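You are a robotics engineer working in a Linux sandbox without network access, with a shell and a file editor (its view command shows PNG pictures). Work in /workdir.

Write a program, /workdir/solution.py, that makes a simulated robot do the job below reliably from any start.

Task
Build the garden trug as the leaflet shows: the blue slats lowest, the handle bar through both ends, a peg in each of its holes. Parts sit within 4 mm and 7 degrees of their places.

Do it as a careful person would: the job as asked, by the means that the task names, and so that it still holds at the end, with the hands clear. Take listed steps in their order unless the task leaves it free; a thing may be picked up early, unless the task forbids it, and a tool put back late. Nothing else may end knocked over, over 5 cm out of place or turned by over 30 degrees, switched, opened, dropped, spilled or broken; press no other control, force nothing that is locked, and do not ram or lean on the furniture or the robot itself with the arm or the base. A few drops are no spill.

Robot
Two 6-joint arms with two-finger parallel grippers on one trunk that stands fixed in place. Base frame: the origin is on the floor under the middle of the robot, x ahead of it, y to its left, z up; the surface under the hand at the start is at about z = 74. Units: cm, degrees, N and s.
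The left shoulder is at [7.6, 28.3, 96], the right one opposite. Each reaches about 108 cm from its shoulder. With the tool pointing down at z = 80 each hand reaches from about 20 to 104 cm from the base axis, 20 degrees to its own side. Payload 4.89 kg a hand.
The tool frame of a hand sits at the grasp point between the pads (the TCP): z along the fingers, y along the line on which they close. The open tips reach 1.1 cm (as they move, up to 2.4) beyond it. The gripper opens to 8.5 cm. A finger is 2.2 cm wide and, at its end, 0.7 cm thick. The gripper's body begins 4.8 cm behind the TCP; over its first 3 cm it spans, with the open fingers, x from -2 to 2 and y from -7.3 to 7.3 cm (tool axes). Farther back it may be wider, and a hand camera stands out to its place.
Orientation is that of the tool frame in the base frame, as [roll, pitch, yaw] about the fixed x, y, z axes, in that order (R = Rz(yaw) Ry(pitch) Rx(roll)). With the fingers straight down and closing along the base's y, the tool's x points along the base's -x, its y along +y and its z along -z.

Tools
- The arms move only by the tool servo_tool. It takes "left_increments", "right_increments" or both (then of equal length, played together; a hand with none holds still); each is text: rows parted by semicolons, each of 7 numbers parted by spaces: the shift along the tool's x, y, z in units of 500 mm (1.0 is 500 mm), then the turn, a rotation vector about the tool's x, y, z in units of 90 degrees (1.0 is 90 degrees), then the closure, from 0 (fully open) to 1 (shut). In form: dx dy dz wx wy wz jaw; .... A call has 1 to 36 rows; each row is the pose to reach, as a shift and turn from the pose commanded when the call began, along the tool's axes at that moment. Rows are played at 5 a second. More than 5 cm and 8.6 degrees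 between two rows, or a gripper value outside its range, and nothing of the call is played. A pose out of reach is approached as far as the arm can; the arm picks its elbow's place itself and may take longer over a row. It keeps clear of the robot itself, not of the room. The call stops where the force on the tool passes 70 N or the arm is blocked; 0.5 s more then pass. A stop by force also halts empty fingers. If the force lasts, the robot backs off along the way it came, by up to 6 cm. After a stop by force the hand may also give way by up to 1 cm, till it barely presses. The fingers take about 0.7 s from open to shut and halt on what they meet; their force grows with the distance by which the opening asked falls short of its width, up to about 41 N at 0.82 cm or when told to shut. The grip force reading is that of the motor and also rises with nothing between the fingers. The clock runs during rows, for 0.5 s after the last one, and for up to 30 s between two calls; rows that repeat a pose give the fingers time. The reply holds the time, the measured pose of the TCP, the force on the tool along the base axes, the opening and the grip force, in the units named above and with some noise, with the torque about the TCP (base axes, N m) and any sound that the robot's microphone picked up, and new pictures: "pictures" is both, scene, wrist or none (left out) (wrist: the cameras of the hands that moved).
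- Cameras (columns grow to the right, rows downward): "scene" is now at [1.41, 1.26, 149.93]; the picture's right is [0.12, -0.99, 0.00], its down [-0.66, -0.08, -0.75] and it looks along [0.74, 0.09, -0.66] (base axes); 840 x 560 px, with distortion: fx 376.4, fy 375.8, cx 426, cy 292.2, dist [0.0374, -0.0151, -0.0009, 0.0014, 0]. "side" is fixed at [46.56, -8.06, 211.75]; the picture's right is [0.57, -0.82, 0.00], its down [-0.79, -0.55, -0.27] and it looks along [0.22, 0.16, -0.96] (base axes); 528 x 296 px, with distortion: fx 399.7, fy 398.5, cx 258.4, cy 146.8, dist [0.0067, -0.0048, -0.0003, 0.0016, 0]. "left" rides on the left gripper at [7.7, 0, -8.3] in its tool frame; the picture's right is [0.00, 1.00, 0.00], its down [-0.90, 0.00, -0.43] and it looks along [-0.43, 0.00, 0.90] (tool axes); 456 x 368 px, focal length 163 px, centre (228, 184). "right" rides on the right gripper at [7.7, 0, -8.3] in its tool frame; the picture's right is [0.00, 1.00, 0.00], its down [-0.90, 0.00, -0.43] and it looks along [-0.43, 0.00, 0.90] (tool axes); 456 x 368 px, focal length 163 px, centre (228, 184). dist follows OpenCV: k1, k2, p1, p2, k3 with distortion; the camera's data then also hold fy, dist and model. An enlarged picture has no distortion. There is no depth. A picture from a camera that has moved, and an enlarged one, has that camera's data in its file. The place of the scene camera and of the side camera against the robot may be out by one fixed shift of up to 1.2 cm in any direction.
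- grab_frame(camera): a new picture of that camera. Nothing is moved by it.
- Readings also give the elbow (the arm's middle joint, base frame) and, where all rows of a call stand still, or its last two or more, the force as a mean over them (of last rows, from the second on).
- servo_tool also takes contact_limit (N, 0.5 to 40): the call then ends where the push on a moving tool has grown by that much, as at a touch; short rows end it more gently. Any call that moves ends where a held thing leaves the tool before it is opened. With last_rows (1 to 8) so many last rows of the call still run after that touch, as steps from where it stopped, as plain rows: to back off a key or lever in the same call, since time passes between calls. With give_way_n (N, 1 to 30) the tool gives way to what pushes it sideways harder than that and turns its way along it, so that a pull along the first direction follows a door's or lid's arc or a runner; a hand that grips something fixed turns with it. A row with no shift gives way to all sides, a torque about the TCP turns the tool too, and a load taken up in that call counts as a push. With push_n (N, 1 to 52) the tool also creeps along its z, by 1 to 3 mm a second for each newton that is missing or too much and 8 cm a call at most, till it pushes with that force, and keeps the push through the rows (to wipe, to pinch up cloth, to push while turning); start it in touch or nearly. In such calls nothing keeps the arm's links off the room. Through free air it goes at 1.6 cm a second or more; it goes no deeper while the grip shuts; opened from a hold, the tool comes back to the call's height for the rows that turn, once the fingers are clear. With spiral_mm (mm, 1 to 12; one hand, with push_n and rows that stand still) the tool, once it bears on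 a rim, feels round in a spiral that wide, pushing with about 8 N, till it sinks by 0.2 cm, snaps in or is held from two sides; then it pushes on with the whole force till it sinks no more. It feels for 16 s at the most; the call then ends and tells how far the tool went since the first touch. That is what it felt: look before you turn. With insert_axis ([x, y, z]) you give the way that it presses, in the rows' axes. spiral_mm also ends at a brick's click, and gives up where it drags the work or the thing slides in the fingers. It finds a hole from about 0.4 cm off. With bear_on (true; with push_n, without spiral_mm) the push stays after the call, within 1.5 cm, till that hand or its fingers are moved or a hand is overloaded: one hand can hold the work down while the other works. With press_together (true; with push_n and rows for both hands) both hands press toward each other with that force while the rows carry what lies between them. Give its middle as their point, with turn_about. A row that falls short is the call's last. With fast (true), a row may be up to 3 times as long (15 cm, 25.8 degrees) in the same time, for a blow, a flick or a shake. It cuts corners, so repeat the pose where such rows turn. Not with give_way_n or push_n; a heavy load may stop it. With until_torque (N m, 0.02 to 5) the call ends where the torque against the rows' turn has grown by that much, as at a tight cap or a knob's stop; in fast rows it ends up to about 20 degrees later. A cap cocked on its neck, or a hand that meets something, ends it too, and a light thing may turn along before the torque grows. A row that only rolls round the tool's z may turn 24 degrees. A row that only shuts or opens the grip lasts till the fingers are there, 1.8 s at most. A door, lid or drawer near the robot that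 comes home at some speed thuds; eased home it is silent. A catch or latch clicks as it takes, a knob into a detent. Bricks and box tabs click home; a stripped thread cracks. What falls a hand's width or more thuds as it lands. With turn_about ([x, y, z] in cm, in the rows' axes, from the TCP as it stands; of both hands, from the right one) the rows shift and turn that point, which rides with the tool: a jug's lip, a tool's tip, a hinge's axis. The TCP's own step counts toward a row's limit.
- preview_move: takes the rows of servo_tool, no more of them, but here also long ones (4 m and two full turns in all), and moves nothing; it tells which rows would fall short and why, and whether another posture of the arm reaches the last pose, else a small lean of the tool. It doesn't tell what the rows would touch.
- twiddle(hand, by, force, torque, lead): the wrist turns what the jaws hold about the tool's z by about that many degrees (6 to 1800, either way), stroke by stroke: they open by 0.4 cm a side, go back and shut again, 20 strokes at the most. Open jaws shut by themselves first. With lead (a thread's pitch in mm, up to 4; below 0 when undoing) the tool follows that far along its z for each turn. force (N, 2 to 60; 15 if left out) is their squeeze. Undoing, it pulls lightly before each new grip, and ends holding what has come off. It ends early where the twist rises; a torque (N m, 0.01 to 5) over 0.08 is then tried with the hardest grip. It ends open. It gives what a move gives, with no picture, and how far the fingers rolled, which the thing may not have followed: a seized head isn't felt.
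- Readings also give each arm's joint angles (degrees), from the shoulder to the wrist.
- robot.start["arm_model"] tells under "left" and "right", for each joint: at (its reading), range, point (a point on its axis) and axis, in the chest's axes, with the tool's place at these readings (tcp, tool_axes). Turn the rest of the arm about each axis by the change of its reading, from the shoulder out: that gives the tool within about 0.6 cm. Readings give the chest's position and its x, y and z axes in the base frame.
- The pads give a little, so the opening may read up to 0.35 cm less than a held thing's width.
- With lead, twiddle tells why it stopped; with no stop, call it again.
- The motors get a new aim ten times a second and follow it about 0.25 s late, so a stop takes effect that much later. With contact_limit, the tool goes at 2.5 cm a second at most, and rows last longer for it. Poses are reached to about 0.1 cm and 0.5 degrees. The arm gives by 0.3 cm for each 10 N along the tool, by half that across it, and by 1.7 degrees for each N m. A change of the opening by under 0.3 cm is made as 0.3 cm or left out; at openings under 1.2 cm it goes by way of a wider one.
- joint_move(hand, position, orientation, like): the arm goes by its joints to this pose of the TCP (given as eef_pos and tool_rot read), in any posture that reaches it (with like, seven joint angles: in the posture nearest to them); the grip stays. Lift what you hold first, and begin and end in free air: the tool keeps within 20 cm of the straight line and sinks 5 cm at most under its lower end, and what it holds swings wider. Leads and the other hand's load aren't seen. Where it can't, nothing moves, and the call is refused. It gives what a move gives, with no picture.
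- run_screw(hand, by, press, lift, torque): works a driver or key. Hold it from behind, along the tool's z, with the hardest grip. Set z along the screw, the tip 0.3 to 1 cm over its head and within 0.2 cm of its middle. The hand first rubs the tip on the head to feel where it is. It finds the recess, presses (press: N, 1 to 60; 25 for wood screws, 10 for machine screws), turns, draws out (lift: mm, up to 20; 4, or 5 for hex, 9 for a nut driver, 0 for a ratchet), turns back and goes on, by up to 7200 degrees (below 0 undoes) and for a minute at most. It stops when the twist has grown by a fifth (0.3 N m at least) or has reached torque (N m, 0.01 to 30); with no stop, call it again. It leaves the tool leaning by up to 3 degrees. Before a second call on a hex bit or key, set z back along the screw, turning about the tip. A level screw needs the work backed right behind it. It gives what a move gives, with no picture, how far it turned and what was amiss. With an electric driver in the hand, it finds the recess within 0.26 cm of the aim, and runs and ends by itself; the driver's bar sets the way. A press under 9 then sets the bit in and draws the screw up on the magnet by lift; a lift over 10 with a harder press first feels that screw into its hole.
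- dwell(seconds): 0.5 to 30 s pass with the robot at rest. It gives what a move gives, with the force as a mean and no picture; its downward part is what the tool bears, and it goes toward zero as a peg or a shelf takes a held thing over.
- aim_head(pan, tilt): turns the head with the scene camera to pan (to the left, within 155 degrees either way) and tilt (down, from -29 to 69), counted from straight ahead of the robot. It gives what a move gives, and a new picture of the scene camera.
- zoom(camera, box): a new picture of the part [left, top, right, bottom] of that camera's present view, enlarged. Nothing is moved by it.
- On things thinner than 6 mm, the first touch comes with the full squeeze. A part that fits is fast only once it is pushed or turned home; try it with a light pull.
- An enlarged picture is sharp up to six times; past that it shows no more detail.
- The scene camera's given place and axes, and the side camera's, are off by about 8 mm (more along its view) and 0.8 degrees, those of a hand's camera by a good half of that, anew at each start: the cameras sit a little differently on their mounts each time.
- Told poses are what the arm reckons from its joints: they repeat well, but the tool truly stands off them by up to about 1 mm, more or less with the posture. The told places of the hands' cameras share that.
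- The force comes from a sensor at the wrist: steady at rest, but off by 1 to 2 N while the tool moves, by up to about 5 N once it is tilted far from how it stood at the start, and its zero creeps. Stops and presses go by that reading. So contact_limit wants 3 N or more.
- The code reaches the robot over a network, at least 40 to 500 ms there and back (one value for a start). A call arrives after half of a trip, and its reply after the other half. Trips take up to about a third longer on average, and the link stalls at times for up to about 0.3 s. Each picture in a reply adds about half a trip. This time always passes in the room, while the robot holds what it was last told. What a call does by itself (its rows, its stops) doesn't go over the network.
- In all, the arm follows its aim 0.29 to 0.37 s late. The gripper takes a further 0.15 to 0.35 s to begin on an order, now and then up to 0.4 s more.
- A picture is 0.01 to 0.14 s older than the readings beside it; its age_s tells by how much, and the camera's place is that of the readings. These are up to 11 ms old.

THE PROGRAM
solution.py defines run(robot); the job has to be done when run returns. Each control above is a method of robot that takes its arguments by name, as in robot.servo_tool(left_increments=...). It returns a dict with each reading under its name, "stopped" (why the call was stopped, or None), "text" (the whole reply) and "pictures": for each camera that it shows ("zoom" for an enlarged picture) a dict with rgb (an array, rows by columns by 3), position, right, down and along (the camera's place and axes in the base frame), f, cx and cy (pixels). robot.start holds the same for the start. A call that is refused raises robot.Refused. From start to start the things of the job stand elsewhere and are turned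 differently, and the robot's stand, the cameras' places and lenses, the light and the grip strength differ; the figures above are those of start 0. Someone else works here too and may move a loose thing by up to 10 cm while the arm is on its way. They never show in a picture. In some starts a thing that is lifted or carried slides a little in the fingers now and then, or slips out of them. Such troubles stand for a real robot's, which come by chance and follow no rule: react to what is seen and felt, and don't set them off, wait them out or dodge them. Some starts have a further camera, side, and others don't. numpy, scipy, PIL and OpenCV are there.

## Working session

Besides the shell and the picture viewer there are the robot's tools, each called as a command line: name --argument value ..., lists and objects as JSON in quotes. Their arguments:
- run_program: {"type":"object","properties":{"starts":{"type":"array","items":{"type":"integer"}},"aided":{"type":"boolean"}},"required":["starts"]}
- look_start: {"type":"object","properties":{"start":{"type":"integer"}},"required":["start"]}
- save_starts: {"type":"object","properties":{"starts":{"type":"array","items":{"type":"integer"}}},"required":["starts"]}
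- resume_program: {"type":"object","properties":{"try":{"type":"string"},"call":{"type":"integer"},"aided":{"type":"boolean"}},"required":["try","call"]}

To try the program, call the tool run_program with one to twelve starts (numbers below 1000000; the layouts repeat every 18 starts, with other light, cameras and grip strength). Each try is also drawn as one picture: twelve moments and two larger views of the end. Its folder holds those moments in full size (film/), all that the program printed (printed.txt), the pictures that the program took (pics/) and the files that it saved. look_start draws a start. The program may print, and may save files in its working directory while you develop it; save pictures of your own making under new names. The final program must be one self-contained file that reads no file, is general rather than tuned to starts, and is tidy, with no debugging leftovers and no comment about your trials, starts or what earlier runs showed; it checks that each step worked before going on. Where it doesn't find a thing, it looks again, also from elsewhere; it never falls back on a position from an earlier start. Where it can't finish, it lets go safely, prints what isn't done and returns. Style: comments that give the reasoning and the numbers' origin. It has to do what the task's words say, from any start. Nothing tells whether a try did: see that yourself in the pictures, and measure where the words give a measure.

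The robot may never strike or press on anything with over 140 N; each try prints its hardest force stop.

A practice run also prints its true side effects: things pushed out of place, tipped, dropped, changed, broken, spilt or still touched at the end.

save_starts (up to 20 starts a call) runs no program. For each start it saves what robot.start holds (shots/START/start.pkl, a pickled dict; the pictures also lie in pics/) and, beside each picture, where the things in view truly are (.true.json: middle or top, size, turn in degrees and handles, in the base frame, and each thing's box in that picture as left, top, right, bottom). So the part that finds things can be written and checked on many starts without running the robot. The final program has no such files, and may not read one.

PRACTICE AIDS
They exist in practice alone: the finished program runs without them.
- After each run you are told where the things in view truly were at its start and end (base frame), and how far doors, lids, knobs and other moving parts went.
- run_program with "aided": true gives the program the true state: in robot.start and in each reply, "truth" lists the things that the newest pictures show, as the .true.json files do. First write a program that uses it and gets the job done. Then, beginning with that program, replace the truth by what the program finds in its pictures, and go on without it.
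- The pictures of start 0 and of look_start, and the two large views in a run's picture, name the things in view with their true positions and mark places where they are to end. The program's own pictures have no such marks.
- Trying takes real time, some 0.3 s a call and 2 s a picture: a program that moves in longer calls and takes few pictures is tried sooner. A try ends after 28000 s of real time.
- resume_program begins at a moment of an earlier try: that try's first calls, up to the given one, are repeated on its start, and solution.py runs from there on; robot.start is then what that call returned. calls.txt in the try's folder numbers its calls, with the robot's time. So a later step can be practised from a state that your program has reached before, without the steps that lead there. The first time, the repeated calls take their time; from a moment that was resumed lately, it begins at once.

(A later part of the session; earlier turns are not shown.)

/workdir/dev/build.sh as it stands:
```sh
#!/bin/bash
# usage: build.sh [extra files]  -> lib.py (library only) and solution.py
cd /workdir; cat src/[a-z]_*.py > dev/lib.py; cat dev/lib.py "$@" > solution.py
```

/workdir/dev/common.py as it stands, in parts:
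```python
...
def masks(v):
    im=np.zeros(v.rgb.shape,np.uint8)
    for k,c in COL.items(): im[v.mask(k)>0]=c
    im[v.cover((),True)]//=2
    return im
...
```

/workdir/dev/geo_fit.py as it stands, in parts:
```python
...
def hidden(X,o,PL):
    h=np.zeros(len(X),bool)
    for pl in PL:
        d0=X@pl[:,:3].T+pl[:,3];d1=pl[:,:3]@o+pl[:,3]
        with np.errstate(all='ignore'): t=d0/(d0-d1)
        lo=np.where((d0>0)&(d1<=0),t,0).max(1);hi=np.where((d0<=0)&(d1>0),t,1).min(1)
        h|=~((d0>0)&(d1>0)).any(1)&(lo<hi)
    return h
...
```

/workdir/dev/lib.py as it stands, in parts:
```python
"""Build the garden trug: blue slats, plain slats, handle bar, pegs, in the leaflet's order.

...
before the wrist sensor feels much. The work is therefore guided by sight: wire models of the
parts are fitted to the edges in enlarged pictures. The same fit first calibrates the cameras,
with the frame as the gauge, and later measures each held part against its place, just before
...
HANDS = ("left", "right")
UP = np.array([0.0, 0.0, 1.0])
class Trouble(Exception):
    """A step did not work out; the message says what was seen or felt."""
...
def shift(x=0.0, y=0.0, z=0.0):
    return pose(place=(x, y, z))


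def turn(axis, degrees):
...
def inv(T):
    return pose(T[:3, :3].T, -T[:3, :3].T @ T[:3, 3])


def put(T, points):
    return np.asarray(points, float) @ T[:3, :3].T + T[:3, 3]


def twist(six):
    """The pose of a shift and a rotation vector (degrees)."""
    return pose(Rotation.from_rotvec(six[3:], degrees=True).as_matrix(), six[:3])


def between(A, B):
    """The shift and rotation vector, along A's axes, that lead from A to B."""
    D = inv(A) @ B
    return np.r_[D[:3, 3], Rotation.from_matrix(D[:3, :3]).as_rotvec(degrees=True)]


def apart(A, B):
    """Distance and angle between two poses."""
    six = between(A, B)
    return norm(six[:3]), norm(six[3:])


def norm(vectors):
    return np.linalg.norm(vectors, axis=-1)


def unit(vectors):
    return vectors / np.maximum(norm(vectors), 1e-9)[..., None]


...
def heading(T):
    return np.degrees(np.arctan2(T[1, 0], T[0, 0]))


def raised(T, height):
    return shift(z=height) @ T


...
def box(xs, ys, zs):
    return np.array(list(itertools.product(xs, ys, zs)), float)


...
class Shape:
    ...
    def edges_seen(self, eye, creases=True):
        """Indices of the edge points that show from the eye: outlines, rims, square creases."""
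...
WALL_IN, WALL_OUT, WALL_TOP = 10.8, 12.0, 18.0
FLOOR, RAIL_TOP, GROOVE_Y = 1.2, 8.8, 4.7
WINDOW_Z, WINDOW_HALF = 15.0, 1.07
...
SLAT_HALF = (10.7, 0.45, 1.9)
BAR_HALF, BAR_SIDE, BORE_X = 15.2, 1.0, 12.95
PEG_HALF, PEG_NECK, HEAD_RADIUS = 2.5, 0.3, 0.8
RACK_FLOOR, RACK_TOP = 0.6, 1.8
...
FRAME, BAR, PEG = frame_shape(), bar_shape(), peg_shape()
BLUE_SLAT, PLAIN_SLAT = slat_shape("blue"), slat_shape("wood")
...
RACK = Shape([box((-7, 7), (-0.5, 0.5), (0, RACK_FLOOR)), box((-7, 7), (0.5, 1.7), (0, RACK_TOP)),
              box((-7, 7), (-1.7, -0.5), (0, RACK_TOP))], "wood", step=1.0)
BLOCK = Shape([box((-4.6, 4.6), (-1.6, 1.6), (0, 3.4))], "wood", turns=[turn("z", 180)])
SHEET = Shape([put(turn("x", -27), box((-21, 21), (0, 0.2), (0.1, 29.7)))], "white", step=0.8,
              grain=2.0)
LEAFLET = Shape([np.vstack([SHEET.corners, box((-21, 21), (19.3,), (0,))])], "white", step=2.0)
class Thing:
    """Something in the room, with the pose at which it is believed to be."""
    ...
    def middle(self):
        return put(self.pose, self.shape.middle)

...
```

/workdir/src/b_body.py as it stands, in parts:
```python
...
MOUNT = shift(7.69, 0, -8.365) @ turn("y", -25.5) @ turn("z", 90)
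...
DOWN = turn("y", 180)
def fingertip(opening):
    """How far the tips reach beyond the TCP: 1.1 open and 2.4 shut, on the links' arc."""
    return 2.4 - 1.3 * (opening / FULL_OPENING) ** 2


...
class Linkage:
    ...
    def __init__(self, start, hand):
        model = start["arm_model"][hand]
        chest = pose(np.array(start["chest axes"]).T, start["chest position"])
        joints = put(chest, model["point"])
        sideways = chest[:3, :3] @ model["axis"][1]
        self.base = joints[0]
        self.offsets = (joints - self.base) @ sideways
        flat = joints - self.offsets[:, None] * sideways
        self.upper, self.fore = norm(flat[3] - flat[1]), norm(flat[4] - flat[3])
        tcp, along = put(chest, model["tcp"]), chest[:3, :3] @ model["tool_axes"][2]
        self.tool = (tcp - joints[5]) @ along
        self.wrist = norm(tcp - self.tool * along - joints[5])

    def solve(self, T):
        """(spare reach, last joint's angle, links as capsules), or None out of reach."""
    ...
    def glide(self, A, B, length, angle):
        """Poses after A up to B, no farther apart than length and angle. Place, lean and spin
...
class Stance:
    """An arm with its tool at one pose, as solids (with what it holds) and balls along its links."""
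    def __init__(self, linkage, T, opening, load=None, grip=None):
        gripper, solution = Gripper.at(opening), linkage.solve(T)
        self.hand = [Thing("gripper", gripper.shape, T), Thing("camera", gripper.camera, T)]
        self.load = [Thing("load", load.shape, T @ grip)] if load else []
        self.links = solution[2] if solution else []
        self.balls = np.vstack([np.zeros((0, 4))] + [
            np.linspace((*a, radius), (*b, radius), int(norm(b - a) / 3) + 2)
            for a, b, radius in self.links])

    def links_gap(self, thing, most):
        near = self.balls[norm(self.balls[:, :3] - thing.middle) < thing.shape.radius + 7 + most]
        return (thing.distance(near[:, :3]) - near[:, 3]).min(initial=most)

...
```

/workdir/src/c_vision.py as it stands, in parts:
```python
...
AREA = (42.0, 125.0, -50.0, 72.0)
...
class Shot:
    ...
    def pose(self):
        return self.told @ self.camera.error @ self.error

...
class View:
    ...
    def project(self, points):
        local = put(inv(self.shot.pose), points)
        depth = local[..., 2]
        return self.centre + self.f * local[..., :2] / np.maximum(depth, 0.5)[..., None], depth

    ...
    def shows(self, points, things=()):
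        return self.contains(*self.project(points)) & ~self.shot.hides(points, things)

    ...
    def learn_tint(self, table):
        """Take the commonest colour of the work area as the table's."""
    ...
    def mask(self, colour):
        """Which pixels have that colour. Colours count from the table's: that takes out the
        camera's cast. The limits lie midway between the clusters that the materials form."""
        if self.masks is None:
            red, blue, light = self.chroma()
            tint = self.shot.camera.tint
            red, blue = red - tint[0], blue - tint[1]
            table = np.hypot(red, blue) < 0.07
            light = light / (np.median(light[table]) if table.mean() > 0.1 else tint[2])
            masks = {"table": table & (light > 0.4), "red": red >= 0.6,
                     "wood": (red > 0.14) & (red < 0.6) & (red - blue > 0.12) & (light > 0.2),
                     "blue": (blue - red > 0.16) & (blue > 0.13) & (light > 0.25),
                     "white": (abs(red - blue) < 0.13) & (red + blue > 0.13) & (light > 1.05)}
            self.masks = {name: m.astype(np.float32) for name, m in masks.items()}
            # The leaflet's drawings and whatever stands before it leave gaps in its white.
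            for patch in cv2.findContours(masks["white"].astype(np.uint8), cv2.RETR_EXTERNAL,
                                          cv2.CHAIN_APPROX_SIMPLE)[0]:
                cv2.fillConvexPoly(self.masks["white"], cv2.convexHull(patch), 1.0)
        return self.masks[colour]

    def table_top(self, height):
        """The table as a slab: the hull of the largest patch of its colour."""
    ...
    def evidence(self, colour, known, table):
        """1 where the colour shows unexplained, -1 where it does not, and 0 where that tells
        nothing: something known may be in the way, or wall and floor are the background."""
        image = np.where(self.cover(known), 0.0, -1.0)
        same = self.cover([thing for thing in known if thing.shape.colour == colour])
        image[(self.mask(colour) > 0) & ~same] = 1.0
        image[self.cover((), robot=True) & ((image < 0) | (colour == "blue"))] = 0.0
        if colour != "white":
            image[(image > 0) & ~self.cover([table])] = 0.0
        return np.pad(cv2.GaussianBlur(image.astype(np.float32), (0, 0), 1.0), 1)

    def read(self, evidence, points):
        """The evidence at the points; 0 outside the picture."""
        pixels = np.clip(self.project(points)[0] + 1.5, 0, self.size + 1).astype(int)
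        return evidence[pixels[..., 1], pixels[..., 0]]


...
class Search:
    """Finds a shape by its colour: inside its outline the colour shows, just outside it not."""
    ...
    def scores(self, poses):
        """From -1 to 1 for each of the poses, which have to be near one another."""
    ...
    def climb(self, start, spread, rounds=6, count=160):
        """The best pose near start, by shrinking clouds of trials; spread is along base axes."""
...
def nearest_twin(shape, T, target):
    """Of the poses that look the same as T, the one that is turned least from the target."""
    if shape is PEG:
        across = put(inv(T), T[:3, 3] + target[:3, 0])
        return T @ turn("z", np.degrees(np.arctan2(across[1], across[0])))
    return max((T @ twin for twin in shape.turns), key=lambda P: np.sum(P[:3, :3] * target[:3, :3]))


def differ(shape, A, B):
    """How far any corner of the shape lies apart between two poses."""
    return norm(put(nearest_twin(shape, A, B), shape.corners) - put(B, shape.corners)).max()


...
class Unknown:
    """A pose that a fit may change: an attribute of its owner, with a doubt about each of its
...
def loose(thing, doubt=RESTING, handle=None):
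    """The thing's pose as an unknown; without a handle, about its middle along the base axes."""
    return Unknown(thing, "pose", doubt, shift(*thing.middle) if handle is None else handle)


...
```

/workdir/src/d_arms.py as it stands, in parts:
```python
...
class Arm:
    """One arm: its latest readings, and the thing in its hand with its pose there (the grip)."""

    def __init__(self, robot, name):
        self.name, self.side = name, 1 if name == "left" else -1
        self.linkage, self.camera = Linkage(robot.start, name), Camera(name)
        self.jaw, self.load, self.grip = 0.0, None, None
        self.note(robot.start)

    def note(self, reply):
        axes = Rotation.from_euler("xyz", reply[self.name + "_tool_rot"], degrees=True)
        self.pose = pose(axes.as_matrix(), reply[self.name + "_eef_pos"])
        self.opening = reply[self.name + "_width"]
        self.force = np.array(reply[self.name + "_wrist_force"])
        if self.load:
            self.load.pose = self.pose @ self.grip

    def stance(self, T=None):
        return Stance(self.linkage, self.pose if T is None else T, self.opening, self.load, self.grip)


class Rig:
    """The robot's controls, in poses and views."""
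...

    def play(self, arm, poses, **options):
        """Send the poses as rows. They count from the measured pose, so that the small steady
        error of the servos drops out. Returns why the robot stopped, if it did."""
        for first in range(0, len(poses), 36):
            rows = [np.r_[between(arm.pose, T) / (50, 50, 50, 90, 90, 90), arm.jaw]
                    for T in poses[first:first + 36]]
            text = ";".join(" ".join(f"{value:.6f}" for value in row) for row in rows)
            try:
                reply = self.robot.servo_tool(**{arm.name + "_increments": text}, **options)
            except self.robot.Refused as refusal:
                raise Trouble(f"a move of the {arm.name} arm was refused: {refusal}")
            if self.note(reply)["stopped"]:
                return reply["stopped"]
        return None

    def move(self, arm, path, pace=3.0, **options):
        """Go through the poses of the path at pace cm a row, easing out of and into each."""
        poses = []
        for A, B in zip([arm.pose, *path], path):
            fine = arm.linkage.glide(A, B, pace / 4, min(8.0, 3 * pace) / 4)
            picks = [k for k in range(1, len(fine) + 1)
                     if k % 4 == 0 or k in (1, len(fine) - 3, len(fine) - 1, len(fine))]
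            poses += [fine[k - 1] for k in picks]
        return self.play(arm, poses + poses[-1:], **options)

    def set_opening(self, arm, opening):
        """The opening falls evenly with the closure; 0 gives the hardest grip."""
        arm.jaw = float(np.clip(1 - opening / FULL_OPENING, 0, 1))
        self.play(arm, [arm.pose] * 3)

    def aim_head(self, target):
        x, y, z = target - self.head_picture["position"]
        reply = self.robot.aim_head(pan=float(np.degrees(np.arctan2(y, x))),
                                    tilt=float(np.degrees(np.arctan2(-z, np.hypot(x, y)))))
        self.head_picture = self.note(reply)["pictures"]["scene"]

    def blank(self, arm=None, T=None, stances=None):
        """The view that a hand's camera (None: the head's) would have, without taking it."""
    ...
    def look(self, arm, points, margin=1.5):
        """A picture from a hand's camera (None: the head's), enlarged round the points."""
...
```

```bash
cd /workdir && python - <<'EOF'
p='src/d_arms.py'; s=open(p).read()
s=s.replace('''        self.note(robot.start)

    def note(self, reply):
        axes''','''        self.note(robot.start)
        self.aim = self.pose

    def note(self, reply):
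        axes''')
s=s.replace('''    """One arm: its latest readings, and the thing in its hand with its pose there (the grip)."""''','''    """One arm: its latest readings, the pose last commanded (its aim), and the thing in its
    hand (its load) with its pose there (the grip)."""''')
old=s[s.index('    def play(self'):s.index('    def move(self')]
s=s.replace(old,'''    def play(self, arm, poses, **options):
        """Send the poses as rows. Returns why the robot stopped, if it did."""
        for first in range(0, len(poses), 36):
            batch = poses[first:first + 36]
            rows = [np.r_[between(arm.aim, T) / (50, 50, 50, 90, 90, 90), arm.jaw] for T in batch]
            text = ";".join(" ".join(f"{value:.7f}" for value in row) for row in rows)
            try:
                reply = self.robot.servo_tool(**{arm.name + "_increments": text}, **options)
            except self.robot.Refused as refusal:
                raise Trouble(f"a move of the {arm.name} arm was refused: {refusal}")
            self.note(reply)
            # The arm takes up its aim in steps of 0.1 cm and 0.5 degrees. If it is farther off
            # than that explains, it was stopped or fell short, and rows count from where it is.
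            distance, angle = apart(batch[-1], arm.pose)
            arm.aim = batch[-1] if distance < 0.13 and angle < 0.5 else arm.pose
            if reply["stopped"]:
                return reply["stopped"]
        return None

''')
s=s.replace("zip([arm.pose, *path], path)","zip([arm.aim, *path], path)").replace("[arm.pose] * 3","[arm.aim] * 3")
open(p,'w').write(s)
p='src/c_vision.py'; s=open(p).read()
s=s.replace('''            self.masks = {name: m.astype''','''            masks["parts"] = masks["wood"] | masks["blue"] | masks["red"]
            self.masks = {name: m.astype''')
s=s.replace('''if thing.shape.colour == colour])''','''if colour in (thing.shape.colour, "parts")])''')
open(p,'w').write(s)
EOF
cat > src/e_room.py <<'EOF'


# --------------------------------------------------------------------------------------------
# Keeping clear
# --------------------------------------------------------------------------------------------

# With less spare reach than this the elbow is so straight that the arm no longer follows well.
LEAST_SPARE = 0.6


class Room:
    """The things on the table, and the poses and ways by which the arms keep clear of them."""

    def __init__(self, rig):
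        self.rig, self.table, self.things = rig, None, []

    @property
    def level(self):
        return self.table.pose[2, 3]

    def gap(self, arm, stance, others, most=2.0):
        """The least clearance of a stance, up to most. The links' model is rough and they have
        to keep 1 cm more; the other arm, in each of its stances, has to keep 2.5 cm more."""
        solids = stance.hand + stance.load
        corners = np.vstack([solid.corners for solid in solids])
        if self.table:
            # The table's height is known better than any other measure. A wall may stand at
            # its left edge; on the right, the arms stay within 20 cm of their base at y = -42.
            edges = self.table.corners[:, 1]
            reach = np.vstack([stance.balls, np.c_[corners, np.zeros(len(corners))]])
            most = min(most, corners[:, 2].min() - self.level + 0.5,
                       (stance.balls[:, 2] - stance.balls[:, 3]).min(initial=999) - self.level - 1,
                       max(edges.max() - 2, 62) - (reach[:, 1] + reach[:, 3]).max(),
                       (reach[:, 1] - reach[:, 3]).min() - min(edges.min(), -62))
        for thing in self.things:
            if thing is not stance.held and thing is not arm.load and most > 0:
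                most = stance.links_gap(thing, most + 1) - 1
                for solid in solids:
                    most = solid.gap(thing, most)
        for other in others:
            if most > 0:
                most = stance.gap(other, most + 2.5) - 2.5
        return most

    def strain(self, arm, poses, opening, others=()):
        """How awkward the poses are for the empty hand: 0 with room all round, inf if barred."""
        spare = min(arm.linkage.spare(T) for T in poses)
        if spare < LEAST_SPARE:
            return np.inf
        gap = 1.0
        for T in poses:
            gap = self.gap(arm, Stance(arm.linkage, T, opening), others, gap)
            if gap < 0.15:
                return np.inf
        return 0.5 * max(0.0, 4 - spare) + 5 * (1 - gap) ** 2

    def route(self, arm, goal, margin=1.5):
        """A path to the goal: up, across and down, as low as what stands between allows."""
        start, others = arm.aim, [self.rig.other(arm).stance()]
        ends = [(T[:3, 3], self.gap(arm, arm.stance(T), others, margin)) for T in (start, goal)]

        def clear(path):
            for A, B in zip([start, *path], path):
                for T in arm.linkage.glide(A, B, 1.5, 6):
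                    # Near its ends the path may be as tight as they are.
                    need = min([margin] + [gap - 0.15 + 0.15 * max(0.0, norm(T[:3, 3] - place) - 4)
                                           for place, gap in ends])
                    if (arm.linkage.spare(T) < 0.3
                            or self.gap(arm, arm.stance(T), others, margin) < max(need, 1e-3)):
                        return False
            return True

        def above(T, height, inward):
            # The higher the hand, the shorter its reach: draw it toward the arm's base.
            home = unit((arm.linkage.base - T[:3, 3]) * (1, 1, 0))
            for back in range(inward, 40):
                V = shift(*(back * home + max(0.0, height - T[2, 3]) * UP)) @ T
                if arm.linkage.spare(V) > min(1.5, arm.linkage.spare(T) - 0.1):
                    break
            return V

        low, high = sorted((start[2, 3], goal[2, 3]))
        plans = [(rise + 0.6 * (a + b), high + rise, a, b)
                 for rise in (0, 3, 6, 10, 15, 22, 30) for a in (0, 8, 20) for b in (0, 8, 20)]
        paths = [[goal]] if high - low < 8 else []
        paths += [[above(start, height, a), above(goal, height, b), goal]
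                  for _, height, a, b in sorted(plans)]
        for path in paths:
            if clear(path):
                return path
        return None

    def go(self, arm, goal, margin=1.5):
        path = self.route(arm, goal, margin) or self.route(arm, goal, margin / 2)
        if path is None:
            raise Trouble(f"the {arm.name} arm has no clear way to {goal[:3, 3].round()}")
        # A loaded hand goes at 11 cm/s, an empty one at 20.
        stopped = self.rig.move(arm, path, pace=2.2 if arm.load else 4.0)
        if stopped or apart(arm.pose, goal)[0] > 1:
            raise Trouble(f"the {arm.name} arm did not get through: {stopped}")

    def park(self):
        """Both hands to the side, where they hide nothing from the head's camera."""
        rests = {arm: shift(45, 48 * arm.side, 108) @ DOWN for arm in self.rig.arms}
        for arm in sorted(rests, key=lambda arm: self.route(arm, rests[arm]) is None):
            if apart(arm.pose, rests[arm])[0] > 1:
                self.go(arm, rests[arm])

    def outlook(self, arm, points, merit, others, margin=2.0, hiders=None):
        """A pose from which the hand's camera sees the points, or None.

        merit(direction, distance, T) rates a line of sight; the share of the points that show
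        counts too. others are the stances of the other arm to keep clear of.
        """
        target = (points.min(0) + points.max(0)) / 2
        lines = []
        for distance, lean, spin in itertools.product((21, 27, 35, 45), (0, 18, 35, 50),
                                                      range(-150, 151, 30)):
            for azimuth in range(0, 360, 40) if lean else (0,):
                R = turn("z", azimuth) @ turn("y", lean) @ turn("z", spin - azimuth) @ DOWN
                # The fingers fill the lower part of the picture. What lies 6 cm off the tool's
                # axis, on the camera's side, shows above them.
                T = shift(*target) @ R @ shift(-6, 0, -MOUNT[2, 3] - distance)
                lines.append((merit(R[:3, 2], distance, T) - abs(spin) / 900, T))
        best, tried = (-np.inf, None), 0
        for worth, T in sorted(lines, key=lambda line: -line[0]):
            if worth <= best[0] or tried > 60:
                break
            if (arm.linkage.spare(T) > 2
                    and self.gap(arm, arm.stance(T), others, margin) >= margin - 1e-6):
                tried += 1
                view = self.rig.blank(arm, T, others[:1])
                worth -= 2 * (1 - view.shows(points, self.things if hiders is None else hiders).mean())
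                if worth > best[0] and self.route(arm, T, margin):
                    best = (worth, T)
        return best[1]
EOF
python - <<'EOF'
p='/workdir/src/b_body.py'; s=open(p).read()
s=s.replace('''        self.load = [Thing("load", load.shape, T @ grip)] if load else []
''','''        self.held, self.load = load, [Thing("load", load.shape, T @ grip)] if load else []
''')
open(p,'w').write(s)
EOF
cat > src/f_sight.py <<'EOF'


# --------------------------------------------------------------------------------------------
# Finding the things
# --------------------------------------------------------------------------------------------

# How far one shot may be off once its camera is calibrated: the arm's own error is up to 1 mm.
SLACK = (0.04, 0.04, 0.04, 0.06, 0.06, 0.06)
SLAT_IN_RACK = RACK_FLOOR + SLAT_HALF[2]


class Sight:
    """Keeps the room's things where the cameras show them to be."""

    def __init__(self, rig, room):
        self.rig, self.room = rig, room
        self.frame = Thing("frame", FRAME, None)
        self.leaflet = Thing("leaflet", LEAFLET, None)
        self.block = Thing("block", BLOCK, None)
        self.parts = [Thing(name, shape, None) for name, shape in (
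            ("blue slat", BLUE_SLAT), ("blue slat", BLUE_SLAT), ("bar", BAR),
            ("plain slat", PLAIN_SLAT), ("plain slat", PLAIN_SLAT), ("peg", PEG), ("peg", PEG))]

    def besides(self, *things):
        return [thing for thing in self.room.things if thing not in things]

    def enter(self, thing, T):
        thing.pose = T
        if thing not in self.room.things:
            self.room.things.append(thing)

    def forget(self, thing):
        self.room.things = self.besides(thing)
        thing.pose = thing.seat = None

    def follow_frame(self):
        for part in self.parts:
            if part.seat is not None:
                part.pose = self.frame.pose @ part.seat

    # ---- the first look round

    def first_look(self):
        """Table, leaflet and frame, to a few cm: the head's camera is not calibrated yet."""
        rig, room = self.rig, self.room
        level = room.level if room.table else 74.0
        rig.aim_head(np.array([80.0, 10.0, level + 4]))
        view = rig.look(None, box((50, 110), AREA[2:], (level, level + 26)), 0)
        view.learn_tint(level)
        room.table, room.things = view.table_top(level), []
        self.find_leaflet(view)
        score, T = self.sweep(FRAME, [view], [(shift(z=level), range(0, 180, 5))])
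        if score < 0.35:
            raise Trouble("the frame is not to be seen")
        self.enter(self.frame, T)
        return view

    def find_leaflet(self, view):
        self.forget(self.leaflet)
        score, T = self.sweep(SHEET, [view], [(shift(z=self.room.level), range(-140, -39, 5))])
        if score > 0.5:
            sheet = Thing("sheet", SHEET, T)
            fit([view], [sheet], [loose(sheet)], self.room.things, (1.0, 0.6, 0.3))
            self.enter(self.leaflet, sheet.pose)

    def sweep(self, shape, views, rests, area=AREA, above=-10.0):
        search = Search(shape, views, self.room.things, self.room.table, above)
        return max(search.sweep(rests, area), key=lambda entry: entry[0], default=(-1.0, None))

    def calibrate(self):
        """Learn how the three cameras sit, with the frame as the gauge.

        A wrong mount makes the frame seem to move as the hand turns, so each hand looks from
        four attitudes that differ as much as its reach allows.
        """
        rig, room, frame = self.rig, self.room, self.frame
        sightings = []
        for arm in rig.arms:
            attitudes = []

            def novelty(direction, distance, T):
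                spread = min((2 * np.sqrt(max(0.0, 3 - np.sum(T[:3, :3] * A))) for A in attitudes),
                             default=-direction[2])
                return min(spread, 2.2) + 0.5 * norm(direction[:2]) * bool(attitudes) - distance / 25

            for _ in range(4):
                T = room.outlook(arm, frame.corners, novelty, [rig.other(arm).stance()], 4.0,
                                 self.besides(frame))
                if T is None:
                    break
                room.go(arm, T, 4.0)
                attitudes.append(T[:3, :3])
                if arm.camera.tint is None:
                    rig.look(arm, frame.corners, 99).learn_tint(room.level)
                sightings.append(self.sight_frame(rig.look(arm, frame.corners, 3.0)))
            room.park()
        sightings.append(self.sight_frame(rig.look(None, frame.corners, 4.0)))
        views = [view for view, _ in sightings]
        frame.pose = shift(*sightings[0][1][:2, 3], room.level) @ turn("z", heading(sightings[0][1]))
        for view, seen in sightings:
            view.shot.error = inv(view.shot.pose) @ frame.pose @ inv(seen) @ view.shot.pose
        cameras = dict.fromkeys(view.shot.camera for view in views)
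        unknowns = [loose(frame, (3, 3, 0.4, 0.05, 0.05, 5)),
                    *(Unknown(camera, "error", (1, 1, 1, 0.8, 0.8, 0.8), expected=np.eye(4))
                      for camera in cameras), *self.slack(views)]
        support = fit(views, [frame], unknowns, self.besides(frame), (0.3, 0.3, 0.18, 0.1))[0]
        # If the frame was moved meanwhile, no mounts can bring the shots into agreement.
        if support[frame][0] < 0.55 or max(apart(np.eye(4), v.shot.error)[0] for v in views) > 0.3:
            for camera in cameras:
                camera.error = np.eye(4)
            raise Trouble("the cameras do not agree on where the frame stands")
        rig.shots = {}
        room.table.pose = shift(z=frame.pose[2, 3])

    def sight_frame(self, view):
        """The view, and where the frame seems to be in it."""
        seen = Thing("frame", FRAME, self.frame.pose)
        search = Search(FRAME, [view], self.besides(self.frame), self.room.table)
        seen.pose = search.climb(seen.pose, (2, 2, 0.5, 0, 0, 3), rounds=8)[0]
        fit([view], [seen], [loose(seen, (1, 1, 1, 0.7, 0.7, 3))], self.besides(self.frame),
            (0.7, 0.45, 0.3, 0.18))
        return view, seen.pose

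    @staticmethod
    def slack(views):
        return [Unknown(shot, "error", SLACK, expected=np.eye(4))
                for shot in dict.fromkeys(view.shot for view in views)]

    # ---- keeping track

    def overview(self):
        """Three enlarged views of the head's camera that cover the work area."""
        level, (x, y) = self.room.level, self.frame.pose[:2, 3]
        return [self.rig.look(None, box((x - 28, x + 20), (y + a, y + b), (level, level + 10)), 0)
                for a, b in ((-55, -8), (-24, 24), (8, 55))]

    def rests(self, shape):
        """The ways in which a part may be at rest, each with the headings to try, and how much
        of it, from the table up, may be hidden then."""
        level = self.room.level
        if shape is PEG:
            yield [(shift(z=level + PEG_HALF), [0])], -10.0
        elif shape is BAR:
            yield [(shift(z=level + BAR_SIDE), range(0, 180, 3))], -10.0
        elif shape is BLOCK:
            yield [(shift(z=level), range(0, 180, 10))], -10.0
        else:
            yield [(shift(z=level + SLAT_IN_RACK), range(0, 180, 4))], RACK_TOP + 0.2

    def seek(self, thing, views, area=AREA):
        """Look for a thing whose place is not known. Returns whether it was found."""
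        for rests, above in self.rests(thing.shape):
            score, T = self.sweep(thing.shape, views, rests, area, above)
            if score < (0.3 if thing.shape is PEG else 0.55):
                continue
            self.enter(thing, T)
            racked = above > 0 and not any(
                other.shape is RACK and other.gap(thing, 1.0) < 0.3 for other in self.room.things)
            if racked:
                self.room.things.append(rack := Thing("rack", RACK, raised(T, -SLAT_IN_RACK)))
            support = fit(views, [thing], [loose(thing)], self.room.things)[0][thing]
            if racked:
                rack.pose = raised(thing.pose, -SLAT_IN_RACK)
            if support[0] > 0.5:
                return True
            self.forget(thing)
            if racked:
                self.forget(rack)
        return False

    def confirm(self, thing, views):
        """Refine the pose of a thing at rest. False if it is not there, None if it is hidden."""
        others = self.besides(thing)
        if max(view.shows(put(thing.pose, thing.shape.probes), others).mean() for view in views) < 0.25:
            return None
        search = Search(thing.shape, views, others, self.room.table)
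        before = search.scores(thing.pose[None])[0]
        T, score = search.climb(thing.pose, (0.8, 0.8, 0, 0, 0, 20 / thing.shape.radius))
        if score > before + 0.1:
            thing.pose = T
        support = fit(views, [thing], [loose(thing), *self.slack(views)], others)[0][thing]
        return score > 0.15 and support[0] > 0.5

    def review(self):
        """With the arms parked, check every loose thing and look for those that are missing."""
        views = self.overview()
        for thing in (self.frame, *self.parts):
            if thing.pose is not None and thing.seat is None:
                if self.confirm(thing, views) is False:
                    if thing is self.frame:
                        raise Trouble("the frame has moved")
                    self.forget(thing)
            self.follow_frame()
        for thing in (*self.parts, self.block):
            if thing.pose is None:
                self.seek(thing, views)
EOF
cat > src/g_job.py <<'EOF'


# --------------------------------------------------------------------------------------------
# Grips, and the ways of the parts into their places
# --------------------------------------------------------------------------------------------

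class Hold:
    """A way to hold a part: the tool's pose in the part's frame, and the width between the pads."""

    def __init__(self, tips, lean, width, cost, spin=0):
        self.tool = tips @ turn("y", lean) @ turn("z", spin) @ DOWN @ shift(z=-fingertip(width))
        self.width, self.cost = width, cost


def holds(shape):
    """The holds to choose from, the best first. All lean about the line on which the pads
    close, so that these stay flat on the part."""
    if shape is BAR:
        # The bar's last 3.2 cm stay outside the frame, so it is held 1.3 from its end (a finger
        # is 2.2 wide). The tips' lower corner stays 3 mm above the table.
        found = [Hold(shift(1.3 - BAR_HALF, 0, 1.1 * np.sin(np.radians(lean)) - 0.7), -lean,
                      2 * BAR_SIDE, abs(lean - 15) / 15, spin)
                 for lean in (8, 15, 25) for spin in (0, 180)]
    elif shape is PEG:
        # A peg's head ends 1.5 mm from the wall, so the fingers take it off their middle.
        found = [Hold(shift(side, 0, PEG_NECK + 0.45 + 1.1 * np.sin(np.radians(abs(lean)))), lean,
                      2 * HEAD_RADIUS, abs(lean) / 20 + abs(side))
                 for lean in (0, -15, 15, -30, 30, -45, 45) for side in (0, -0.5, 0.5)]
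    else:
        # The tips reach 1.8 cm down a slat, which keeps them above the rack's rails.
        found = [Hold(shift(along, 0, SLAT_HALF[2] - 1.8), lean, 2 * SLAT_HALF[1],
                      abs(along) / 4 + abs(lean) / 12)
                 for along in range(-8, 9, 2) for lean in range(-30, 31, 10)]
    return sorted(found, key=lambda hold: hold.cost)


def twins(thing):
    """The poses that the thing might as well have. A peg may be turned any way about its axis."""
    if thing.shape is PEG:
        upright = nearest_twin(PEG, thing.pose, turn("y", -90) if abs(thing.pose[2, 2]) < 0.9
                               else np.eye(4))
        return [upright @ turn("z", spin) for spin in range(0, 360, 15)]
    return [thing.pose @ twin for twin in thing.shape.turns]


class Way:
    """How a part goes in: its poses against the host, from free air to where it is let go.

    With each pose comes the point of the part that has to be right there, since the hand's
    attitude can only be set to a quarter of a degree.
    """

    def __init__(self, stations, cost=0.0):
        self.poses, self.keys = zip(*stations)
        self.cost = cost


class Place:
    """A place in the trug: the part that belongs there, its pose against the host, its ways in."""

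    def __init__(self, name, shape, seat, ways):
        self.name, self.shape, self.seat, self.ways = name, shape, seat, ways
        self.part = None


def slat_place(name, shape, side, row):
    seat = shift(0, side * GROOVE_Y, FLOOR + (2 * row + 1) * SLAT_HALF[2])
    # Above the grooves the sloping walls end at z = 13.9; the rails end at RAIL_TOP.
    bottoms = (14.6, RAIL_TOP + 0.7, seat[2, 3] - SLAT_HALF[2] + 0.08)
    return Place(name, shape, seat, [
        Way([(shift(0, side * GROOVE_Y, z + SLAT_HALF[2]) @ turn("z", spin), (0, 0, -SLAT_HALF[2]))
             for z in bottoms]) for spin in (0, 180)])


def bar_place():
    # The tip halts 1 cm before each wall. Once the bar is in the first window, the point at the
    # frame's middle is kept right, which shares an error of its direction between the two.
    tips = (-WALL_OUT - 1, WALL_IN - 1, BAR_HALF)
    keys = (BAR_HALF, BAR_HALF - tips[1], 0)
    return Place("the bar through both ends", BAR, shift(z=WINDOW_Z), [
        Way([(turn("z", spin) @ shift(tip - BAR_HALF, 0, WINDOW_Z), (key, 0, 0))
             for tip, key in zip(tips, keys)]) for spin in (0, 180)])


def peg_place(name, end):
    # The host is the bar. Where the fingers have no room beside the wall, they let the peg go
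    # with its shank half in and its head already past the wall's top, and it sinks home.
    seat = shift(end * BORE_X, 0, BAR_SIDE - PEG_NECK)
    shank = PEG_HALF + PEG_NECK
    return Place(name, PEG, seat, [
        Way([(raised(seat, z) @ turn("z", spin), (0, 0, -PEG_HALF))
             for z in (shank + 2.7, shank + 0.6, last)], cost)
        for last, cost in ((0.15, 0.0), (1.3, 2.0)) for spin in range(0, 360, 15)])


# --------------------------------------------------------------------------------------------
# The job
# --------------------------------------------------------------------------------------------

# The open fingers clear a part by this much on each side when they take it and let it go.
TAKING, LEAVING = 0.9, 0.55
# The hand looks at a part from this far above its hold.
HOVER = 5.0


class Job:
    def __init__(self, robot):
        self.rig = Rig(robot)
        self.room = Room(self.rig)
        self.sight = Sight(self.rig, self.room)
        self.frame = self.sight.frame
        self.bar = next(part for part in self.sight.parts if part.shape is BAR)
        self.stages = [
            [slat_place("a blue slat in its groove", BLUE_SLAT, side, 0) for side in (-1, 1)],
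            [slat_place("a plain slat on the blue one", PLAIN_SLAT, side, 1) for side in (-1, 1)],
            [bar_place()],
            [peg_place("a peg in the bar", end) for end in (-1, 1)]]

    def host(self, place):
        return self.bar if place.shape is PEG else self.frame

    # ---- planning

    def take_options(self, arm, thing, hold):
        """(strain, pose of the thing as the hold counts it), the easiest first."""
        options = []
        for twin in twins(thing):
            T = twin @ hold.tool
            if T[2, 2] < -0.5:
                strain = self.room.strain(arm, [T, raised(T, HOVER / 2), raised(T, HOVER)],
                                          hold.width + 2 * TAKING)
                if strain < np.inf:
                    options.append((strain + abs(arm.linkage.solve(T)[1]) / 150, twin))
        return min(options, key=lambda option: option[0], default=(np.inf, None))

    def put_options(self, arm, place, hold):
        options, host = [], self.host(place).pose
        for way in place.ways:
            if options and way.cost > min(cost for cost, _ in options):
                continue
            poses = [host @ station @ hold.tool for station in way.poses]
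            strain = self.room.strain(arm, [poses[-1], raised(poses[-1], 2), raised(poses[-1], 4),
                                            *poses[:-1]], hold.width + 2 * LEAVING)
            if strain < np.inf:
                options.append((strain + way.cost + abs(arm.linkage.solve(poses[0])[1]) / 150, way))
        return min(options, key=lambda option: option[0], default=(np.inf, None))

    def plan(self, part, place):
        """The easiest (cost, arm, hold, twin, way) that brings the part to the place."""
        best = (np.inf,)
        for hold, arm in itertools.product(holds(part.shape), self.rig.arms):
            cost = hold.cost + norm(part.middle - arm.linkage.base) / 60
            if cost < best[0]:
                strain, twin = self.take_options(arm, part, hold)
                if cost + strain < best[0]:
                    more, way = self.put_options(arm, place, hold)
                    if cost + strain + more < best[0]:
                        best = (cost + strain + more, arm, hold, twin, way)
        return best

    # ---- handling

    def guide(self, arm, goal, key, pace=0.6, guard=4.0):
        """Bring the load to the goal pose, with its key point exact."""
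        load = arm.load
        error = Rotation.from_matrix(goal[:3, :3] @ load.pose[:3, :3].T).as_rotvec(degrees=True)
        if abs(error).max() > 0.3:
            pivot = shift(*put(load.pose, key))
            self.rig.move(arm, [pivot @ twist(np.r_[0, 0, 0, error]) @ inv(pivot) @ arm.aim], 0.5)
        # Whole steps of the arm's 1 mm lattice are carried out as they are asked.
        step = np.round(put(goal, key) - put(load.pose, key), 1)
        if step.any():
            return self.rig.move(arm, [shift(*step) @ arm.aim], pace, contact_limit=guard)
        return None

    def take(self, arm, part, hold, twin):
        rig, room = self.rig, self.room
        part.pose = twin
        rig.set_opening(arm, hold.width + 2 * TAKING)
        room.go(arm, raised(twin @ hold.tool, HOVER))
        views = [rig.look(arm, part.corners), rig.look(None, part.corners, 4.0)]
        if not self.sight.confirm(part, views) or differ(part.shape, part.pose, twin) > 1.0:
            raise Trouble(f"the {part.name} is not where it was")
        part.pose = nearest_twin(part.shape, part.pose, twin)
        T = part.pose @ hold.tool
        rig.move(arm, [raised(T, HOVER - 1)], 1.0)
        if rig.move(arm, [T], 0.6, contact_limit=4.0):
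            raise Trouble(f"the fingers met something on the way down to the {part.name}")
        rig.set_opening(arm, 0)
        if not hold.width - 0.45 < arm.opening < hold.width + 0.2:
            raise Trouble(f"the fingers shut to {arm.opening} cm on the {part.name}")
        arm.load, arm.grip = part, inv(arm.pose) @ part.pose
        rig.move(arm, [raised(arm.aim, HOVER)], 1.0)

    def measure(self, arm, place, hold, way, station):
        """See the load against its host, and with that its grip."""
        rig, part, host = self.rig, arm.load, self.host(place)
        near = put(host.pose @ place.seat, part.shape.corners)
        points = np.vstack([part.corners, near if host is self.bar else self.frame.corners])
        margin = 3.5 if host is self.bar else 1.0
        views = [rig.look(camera, points, margin) for camera in (arm, None, rig.other(arm))]
        pads = arm.pose @ shift(z=fingertip(hold.width) - 1)
        things = list(dict.fromkeys((part, self.frame, host)))
        unknowns = [loose(part, (0.4, 0.04, 0.4, 0.4, 3.0, 0.3), pads), loose(self.frame),
                    *self.sight.slack(views)]
        if host is self.bar:
            unknowns.append(loose(host, (0.3, 0.05, 0.04, 0.5, 0.15, 0.15), host.pose))
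        support = fit(views, things, unknowns, self.room.things)[0]
        if host is self.bar:
            host.seat = inv(self.frame.pose) @ host.pose
        self.sight.follow_frame()
        arm.grip = inv(arm.pose) @ part.pose
        if min(share for share, _ in support.values()) < 0.4:
            raise Trouble(f"the {part.name} does not show where it should")

    def insert(self, arm, place, hold, way):
        rig, part, host = self.rig, arm.load, self.host(place)
        self.room.go(arm, host.pose @ way.poses[0] @ inv(arm.grip))
        for station, (here, key) in enumerate(zip(way.poses[:-1], way.keys)):
            for _ in range(4):
                self.measure(arm, place, hold, way, station)
                goal = host.pose @ here
                settled = differ(part.shape, part.pose, goal) < 0.25
                self.guide(arm, goal, key)
                if settled:
                    break
            stopped = self.guide(arm, host.pose @ way.poses[station + 1], way.keys[station + 1], 0.5)
            if stopped and differ(part.shape, part.pose, host.pose @ way.poses[-1]) > 0.3:
                raise Trouble(f"the {part.name} met something on its way in: {stopped}")
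        if place.shape is BAR:
            self.measure(arm, place, hold, way, 2)
            self.guide(arm, host.pose @ way.poses[-1], way.keys[-1], 0.3)
        arm.load = None
        rig.set_opening(arm, hold.width + 2 * LEAVING)
        part.pose = nearest_twin(part.shape, host.pose @ place.seat, part.pose)
        if part.shape is BAR:
            part.pose = host.pose @ place.seat
        part.seat, place.part = inv(self.frame.pose) @ part.pose, part
        rig.move(arm, [raised(arm.aim, 4)], 1.0)

    def fit_next(self, places):
        rig, room = self.rig, self.room
        parts = [part for part in self.sight.parts
                 if part.shape is places[0].shape and part.pose is not None and part.seat is None]
        if not parts:
            raise Trouble("no part")
        place = max(places, key=lambda place: (self.host(place).pose @ place.seat)[0, 3])
        plans = [(self.plan(part, place), part) for part in parts]
        plan, part = min(plans, key=lambda entry: entry[0][0])
        if plan[0] == np.inf:
            raise Trouble(f"no arm can bring the {part.name} to its place")
        _, arm, hold, twin, way = plan
        host, watcher = self.host(place), rig.other(arm)
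        poses = [host.pose @ station @ hold.tool for station in way.poses]
        busy = [Stance(arm.linkage, T, hold.width + 2 * LEAVING, part, inv(hold.tool))
                for T in (poses[1], poses[0], poses[2], raised(poses[2], 4),
                          raised(twin @ hold.tool, HOVER), twin @ hold.tool)]
        points = np.vstack([put(host.pose @ station, part.shape.probes[::7])
                            for station in way.poses[1:2]])
        gaze = unit(points.mean(0) - rig.head_picture["position"])
        T = room.outlook(watcher, points, lambda direction, distance, T:
                         norm(np.cross(direction, gaze)) - distance / 40, busy, 2.0,
                         self.sight.besides(part))
        if T is not None:
            room.go(watcher, T)
        self.take(arm, part, hold, twin)
        self.insert(arm, place, hold, way)

    def build(self):
        self.room.park()
        self.sight.first_look()
        self.sight.calibrate()
        self.sight.first_look()
        for stage in self.stages:
            while places := [place for place in stage if place.part is None]:
                self.sight.review()
                self.fit_next(places)
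                self.room.park()


def run(robot):
    Job(robot).build()
EOF
cat > dev/debug.py <<'EOF'


# ======================= development only =======================
import time as _time, pickle as _pickle, traceback as _tb, os as _os
np.set_printoptions(precision=2, suppress=True, linewidth=200)
_D = dict(n=0, truth={}, calls=0, t=0.0, job=None, cpu=_time.process_time())
def _log(*a): print(f"[{_D['calls']:3d} {_D['t']:5.0f}s]", *a, flush=True)
def _overlay(v, things, others, h=420):
    k = h / v.size[1]
    im = cv2.resize(np.ascontiguousarray(v.picture['rgb'][:, :, ::-1]).astype(np.uint8), None, fx=k, fy=k, interpolation=cv2.INTER_CUBIC if k > 1 else cv2.INTER_AREA)
    for t in things:
        i = t.shape.edges_seen(put(inv(t.pose), v.shot.pose[:3, 3])); X = put(t.pose, t.shape.points[i] + .02 * (t.shape.face_a[i] + t.shape.face_b[i]))
        if not len(X): continue
        X = X[v.shows(X, [o for o in (*things, *others) if o is not t])]
        for u in v.project(X)[0]: cv2.circle(im, tuple(np.round(((u + .5) * k - .5) * 8).astype(int)), 5, (255, 0, 255) if t.shape is FRAME else (255, 255, 0), -1, cv2.LINE_AA, 3)
    return im
def _save(tag, views, things, others):
    _D['n'] += 1
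    ims = [_overlay(v, things, others) for v in views]
    rows = [np.hstack(ims[r:r + 3]) for r in range(0, len(ims), 3)]; w = max(r.shape[1] for r in rows)
    name = f"o{_D['n']:03d}_{tag}.jpg"
    cv2.imwrite(name, np.vstack([np.pad(r, ((0, 0), (0, w - r.shape[1]), (0, 0))) for r in rows]), [cv2.IMWRITE_JPEG_QUALITY, 88]); return name
def _fmt(T): return f"{T[:3,3]} rpy{Rotation.from_matrix(T[:3,:3]).as_euler('xyz',degrees=True).round(1)}"
_fit0 = fit
def fit(views, things, unknowns, others, *a, **k):
    import sys
    before = [t.pose.copy() for t in things]
    r = _fit0(views, things, unknowns, others, *a, **k)
    who = sys._getframe(1).f_code.co_name
    moved = [differ(t.shape, b, t.pose) for t, b in zip(things, before)]
    quiet = who == 'confirm' and len(views) == 3 and moved[0] < 0.3 and r[0][things[0]][0] > 0.6
    if not quiet:
        name = _save(who, views, things, others)
        _log(' fit', name, ' | '.join(f"{t.name} {r[0][t][0]:.2f}/{r[0][t][1]} d{m:.2f} {_fmt(t.pose) if who!='measure' else ''}" for t, m in zip(things, moved)))
    return r
def _wrap(cls, name, before=None, after=None):
    f = getattr(cls, name)
    def g(self, *a, **k):
        if before: before(self, *a, **k)
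        t0 = _time.process_time(); r = f(self, *a, **k)
        if after: after(self, r, _time.process_time() - t0, *a, **k)
        return r
    setattr(cls, name, g)
class _Robot:
    def __init__(self, r): self.r, self.start, self.Refused = r, r.start, r.Refused; self.see(r.start)
    def see(self, rep):
        _D['t'] = rep.get('time', _D['t']); _D['last'] = rep
        if rep.get('truth'): _D['truth'] = rep['truth']
    def __getattr__(self, n):
        f = getattr(self.r, n)
        def g(**k):
            _D['calls'] += 1; rep = f(**k); self.see(rep)
            if rep.get('stopped'): _log('  STOP', n, rep['stopped'], [(h, rep[h + '_wrist_force'], rep[h + '_width']) for h in HANDS])
            for line in rep.get('text', '').split('\n'):
                if any(w in line.lower() for w in ('sound', 'heard', 'thud', 'click', 'short', 'microphone')): _log('  TEXT', line)
            return rep
        return g
def _cal(s, r, dt):
    _log('calibrated', [(c.name, between(np.eye(4), c.error)) for c in (s.rig.head, *[a.camera for a in s.rig.arms])], 'level', round(s.room.level, 3))
_wrap(Sight, 'calibrate', after=_cal)
exec(open('/workdir/dev/hooks.py').read()) if False else None
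EOF
cat > dev/hooks.py <<'EOF'
def _plan(s, r, dt, part, place):
    _log('plan', part.name, part.middle, '->', (s.host(place).pose @ place.seat)[:3, 3], f'{r[0]:.2f}', *((r[1].name, _fmt(r[2].tool)) if len(r) > 1 else ()), f'cpu {dt:.1f}')
_wrap(Job, 'plan', after=_plan)
_wrap(Room, 'outlook', after=lambda s, r, dt, arm, *a, **k: _log('outlook', arm.name, None if r is None else _fmt(r), f'cpu {dt:.1f}'))
def _meas(s, r, dt, arm, place, hold, way, station):
    host = s.host(place)
    _log('  measured st', station, 'off', between(host.pose @ way.poses[station], arm.load.pose), 'grip', between(np.eye(4), arm.grip @ hold.tool), 'F', arm.force, 'w', arm.opening)
_wrap(Job, 'measure', after=_meas)
_wrap(Job, 'take', after=lambda s, r, dt, arm, *a: _log('took', arm.name, arm.opening, arm.force))
_wrap(Job, 'guide', after=lambda s, r, dt, arm, goal, *a, **k: _log('  guided', between(goal, arm.load.pose), arm.force))
_run0 = run
def run(robot):
    try: _run0(_Robot(robot))
    except Exception: _tb.print_exc(); print(_tb.format_exc())
    _log('cpu', round(_time.process_time() - _D['cpu']))
EOF
sed -i '/^exec(open/d' dev/debug.py
dev/build.sh dev/debug.py dev/hooks.py; python -c "
import sys; sys.path.insert(0,'.'); import solution"
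```

```text
(no output)
```

run_program --starts '[0]' --aided true

```text
start 0: the program ran to its end; ended at 142 s after 43 calls; force stops 0; side effects: none; picture: runs/007_start0/film.png
truly, at the start (base frame, cm): trug frame middle [80.7, 17.1, 83.0], turned -92.0 degrees; side slat middle [79.6, 47.5, 76.5], turned -90.0 degrees; side slat middle [79.6, -7.5, 76.5], turned -90.0 degrees; side slat middle [84.4, 47.5, 76.5], turned -90.0 degrees; side slat middle [84.4, -7.5, 76.5], turned -90.0 degrees; handle bar middle [70.3, 17.7, 75.0], turned -90.0 degrees; locking peg middle [87.6, -3.5, 76.5], turned -131.0 degrees; locking peg middle [90.6, 8.0, 76.5], turned 162.0 degrees
truly, at the end (base frame, cm): trug frame middle [80.7, 17.1, 83.0], turned -92.0 degrees; side slat middle [79.6, 47.6, 76.5], turned -90.0 degrees; side slat middle [79.6, -7.5, 76.5], turned -90.0 degrees; side slat middle [84.4, 47.5, 76.5], turned -90.0 degrees; side slat middle [84.4, -7.5, 76.5], turned -90.0 degrees; handle bar middle [70.3, 17.7, 75.0], turned -90.0 degrees; locking peg middle [87.6, -3.5, 76.5], turned -131.0 degrees; locking peg middle [90.6, 8.0, 76.5], turned 162.0 degrees; leaflet middle [108.8, 19.6, 87.3], turned -81.0 degrees
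  89.9]
[ 33    93s] plan blue slat [79.7  47.42 76.58] -> [85.37 16.85 77.18] 2.85 left [2.   0.   2.49] rpy[180.   0. 180.] cpu 0.3
[ 33    93s] plan blue slat [79.52 -7.67 76.56] -> [85.37 16.85 77.18] 3.35 left [2.   0.   2.49] rpy[180.   0. 180.] cpu 0.4
[ 33    93s] outlook right [87.49 -1.12 92.93] rpy[-168.3  -49.    84.7] cpu 0.9
[ 38   128s]  fit o022_confirm.jpg blue slat 0.94/358 d0.12 [79.8  47.36 76.58] rpy[-0.  -0.  89.8]
[ 42   139s] took left 0.88 [-0.4 -0.1 -0.6]
[ 43   142s]   STOP servo_tool stopped in row 12 (left hand): the held thing left the tool; the commanded pose is now the measured one [('left', [0.2, 0.3, -0.1], 0.0), ('right', [-0.9, 1.1, -3.7], 8.53)]
[ 43   142s]   TEXT heard: thud
Traceback (most recent call last):
  File "solution.py", line 1647, in run
    try: _run0(_Robot(robot))
         ~~~~~^^^^^^^^^^^^^^^
  File "solution.py", line 1574, in run
    Job(robot).build()
    ~~~~~~~~~~~~~~~~^^
  File "solution.py", line 1569, in build
    self.fit_next(places)
    ~~~~~~~~~~~~~^^^^^^^^
  File "solution.py", line 1559, in fit_next
    self.insert(arm, place, hold, way)
    ~~~~~~~~~~~^^^^^^^^^^^^^^^^^^^^^^^
  File "solution.py", line 1510, in insert
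    self.room.go(arm, host.pose @ way.poses[0] @ inv(arm.grip))
    ~~~~~~~~~~~~^^^^^^^^^^^^^^^^^^^^^^^^^^^^^^^^^^^^^^^^^^^^^^^
  File "solution.py", line 1060, in go
    raise Trouble(f"the {arm.name} arm did not get through: {stopped}")
<run_path>.Trouble: the left arm did not get through: stopped in row 12 (left hand): the held thing left the tool; the commanded pose is now the measured one
Traceback (most recent call last):
  File "solution.py", line 1647, in run
    try: _run0(_Robot(robot))
         ~~~~~^^^^^^^^^^^^^^^
  File "solution.py", line 1574, in run
    Job(robot).build()
    ~~~~~~~~~~~~~~~~^^
  File "solution.py", line 1569, in build
    self.fit_next(places)
    ~~~~~~~~~~~~~^^^^^^^^
  File "solution.py", line 1559, in fit_next
    self.insert(arm, place, hold, way)
    ~~~~~~~~~~~^^^^^^^^^^^^^^^^^^^^^^^
  File "solution.py", line 1510, in insert
    self.room.go(arm, host.pose @ way.poses[0] @ inv(arm.grip))
    ~~~~~~~~~~~~^^^^^^^^^^^^^^^^^^^^^^^^^^^^^^^^^^^^^^^^^^^^^^^
  File "solution.py", line 1060, in go
    raise Trouble(f"the {arm.name} arm did not get through: {stopped}")
<run_path>.Trouble: the left arm did not get through: stopped in row 12 (left hand): the held thing left the tool; the commanded pose is now the measured one

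[ 43   142s] cpu 29
```

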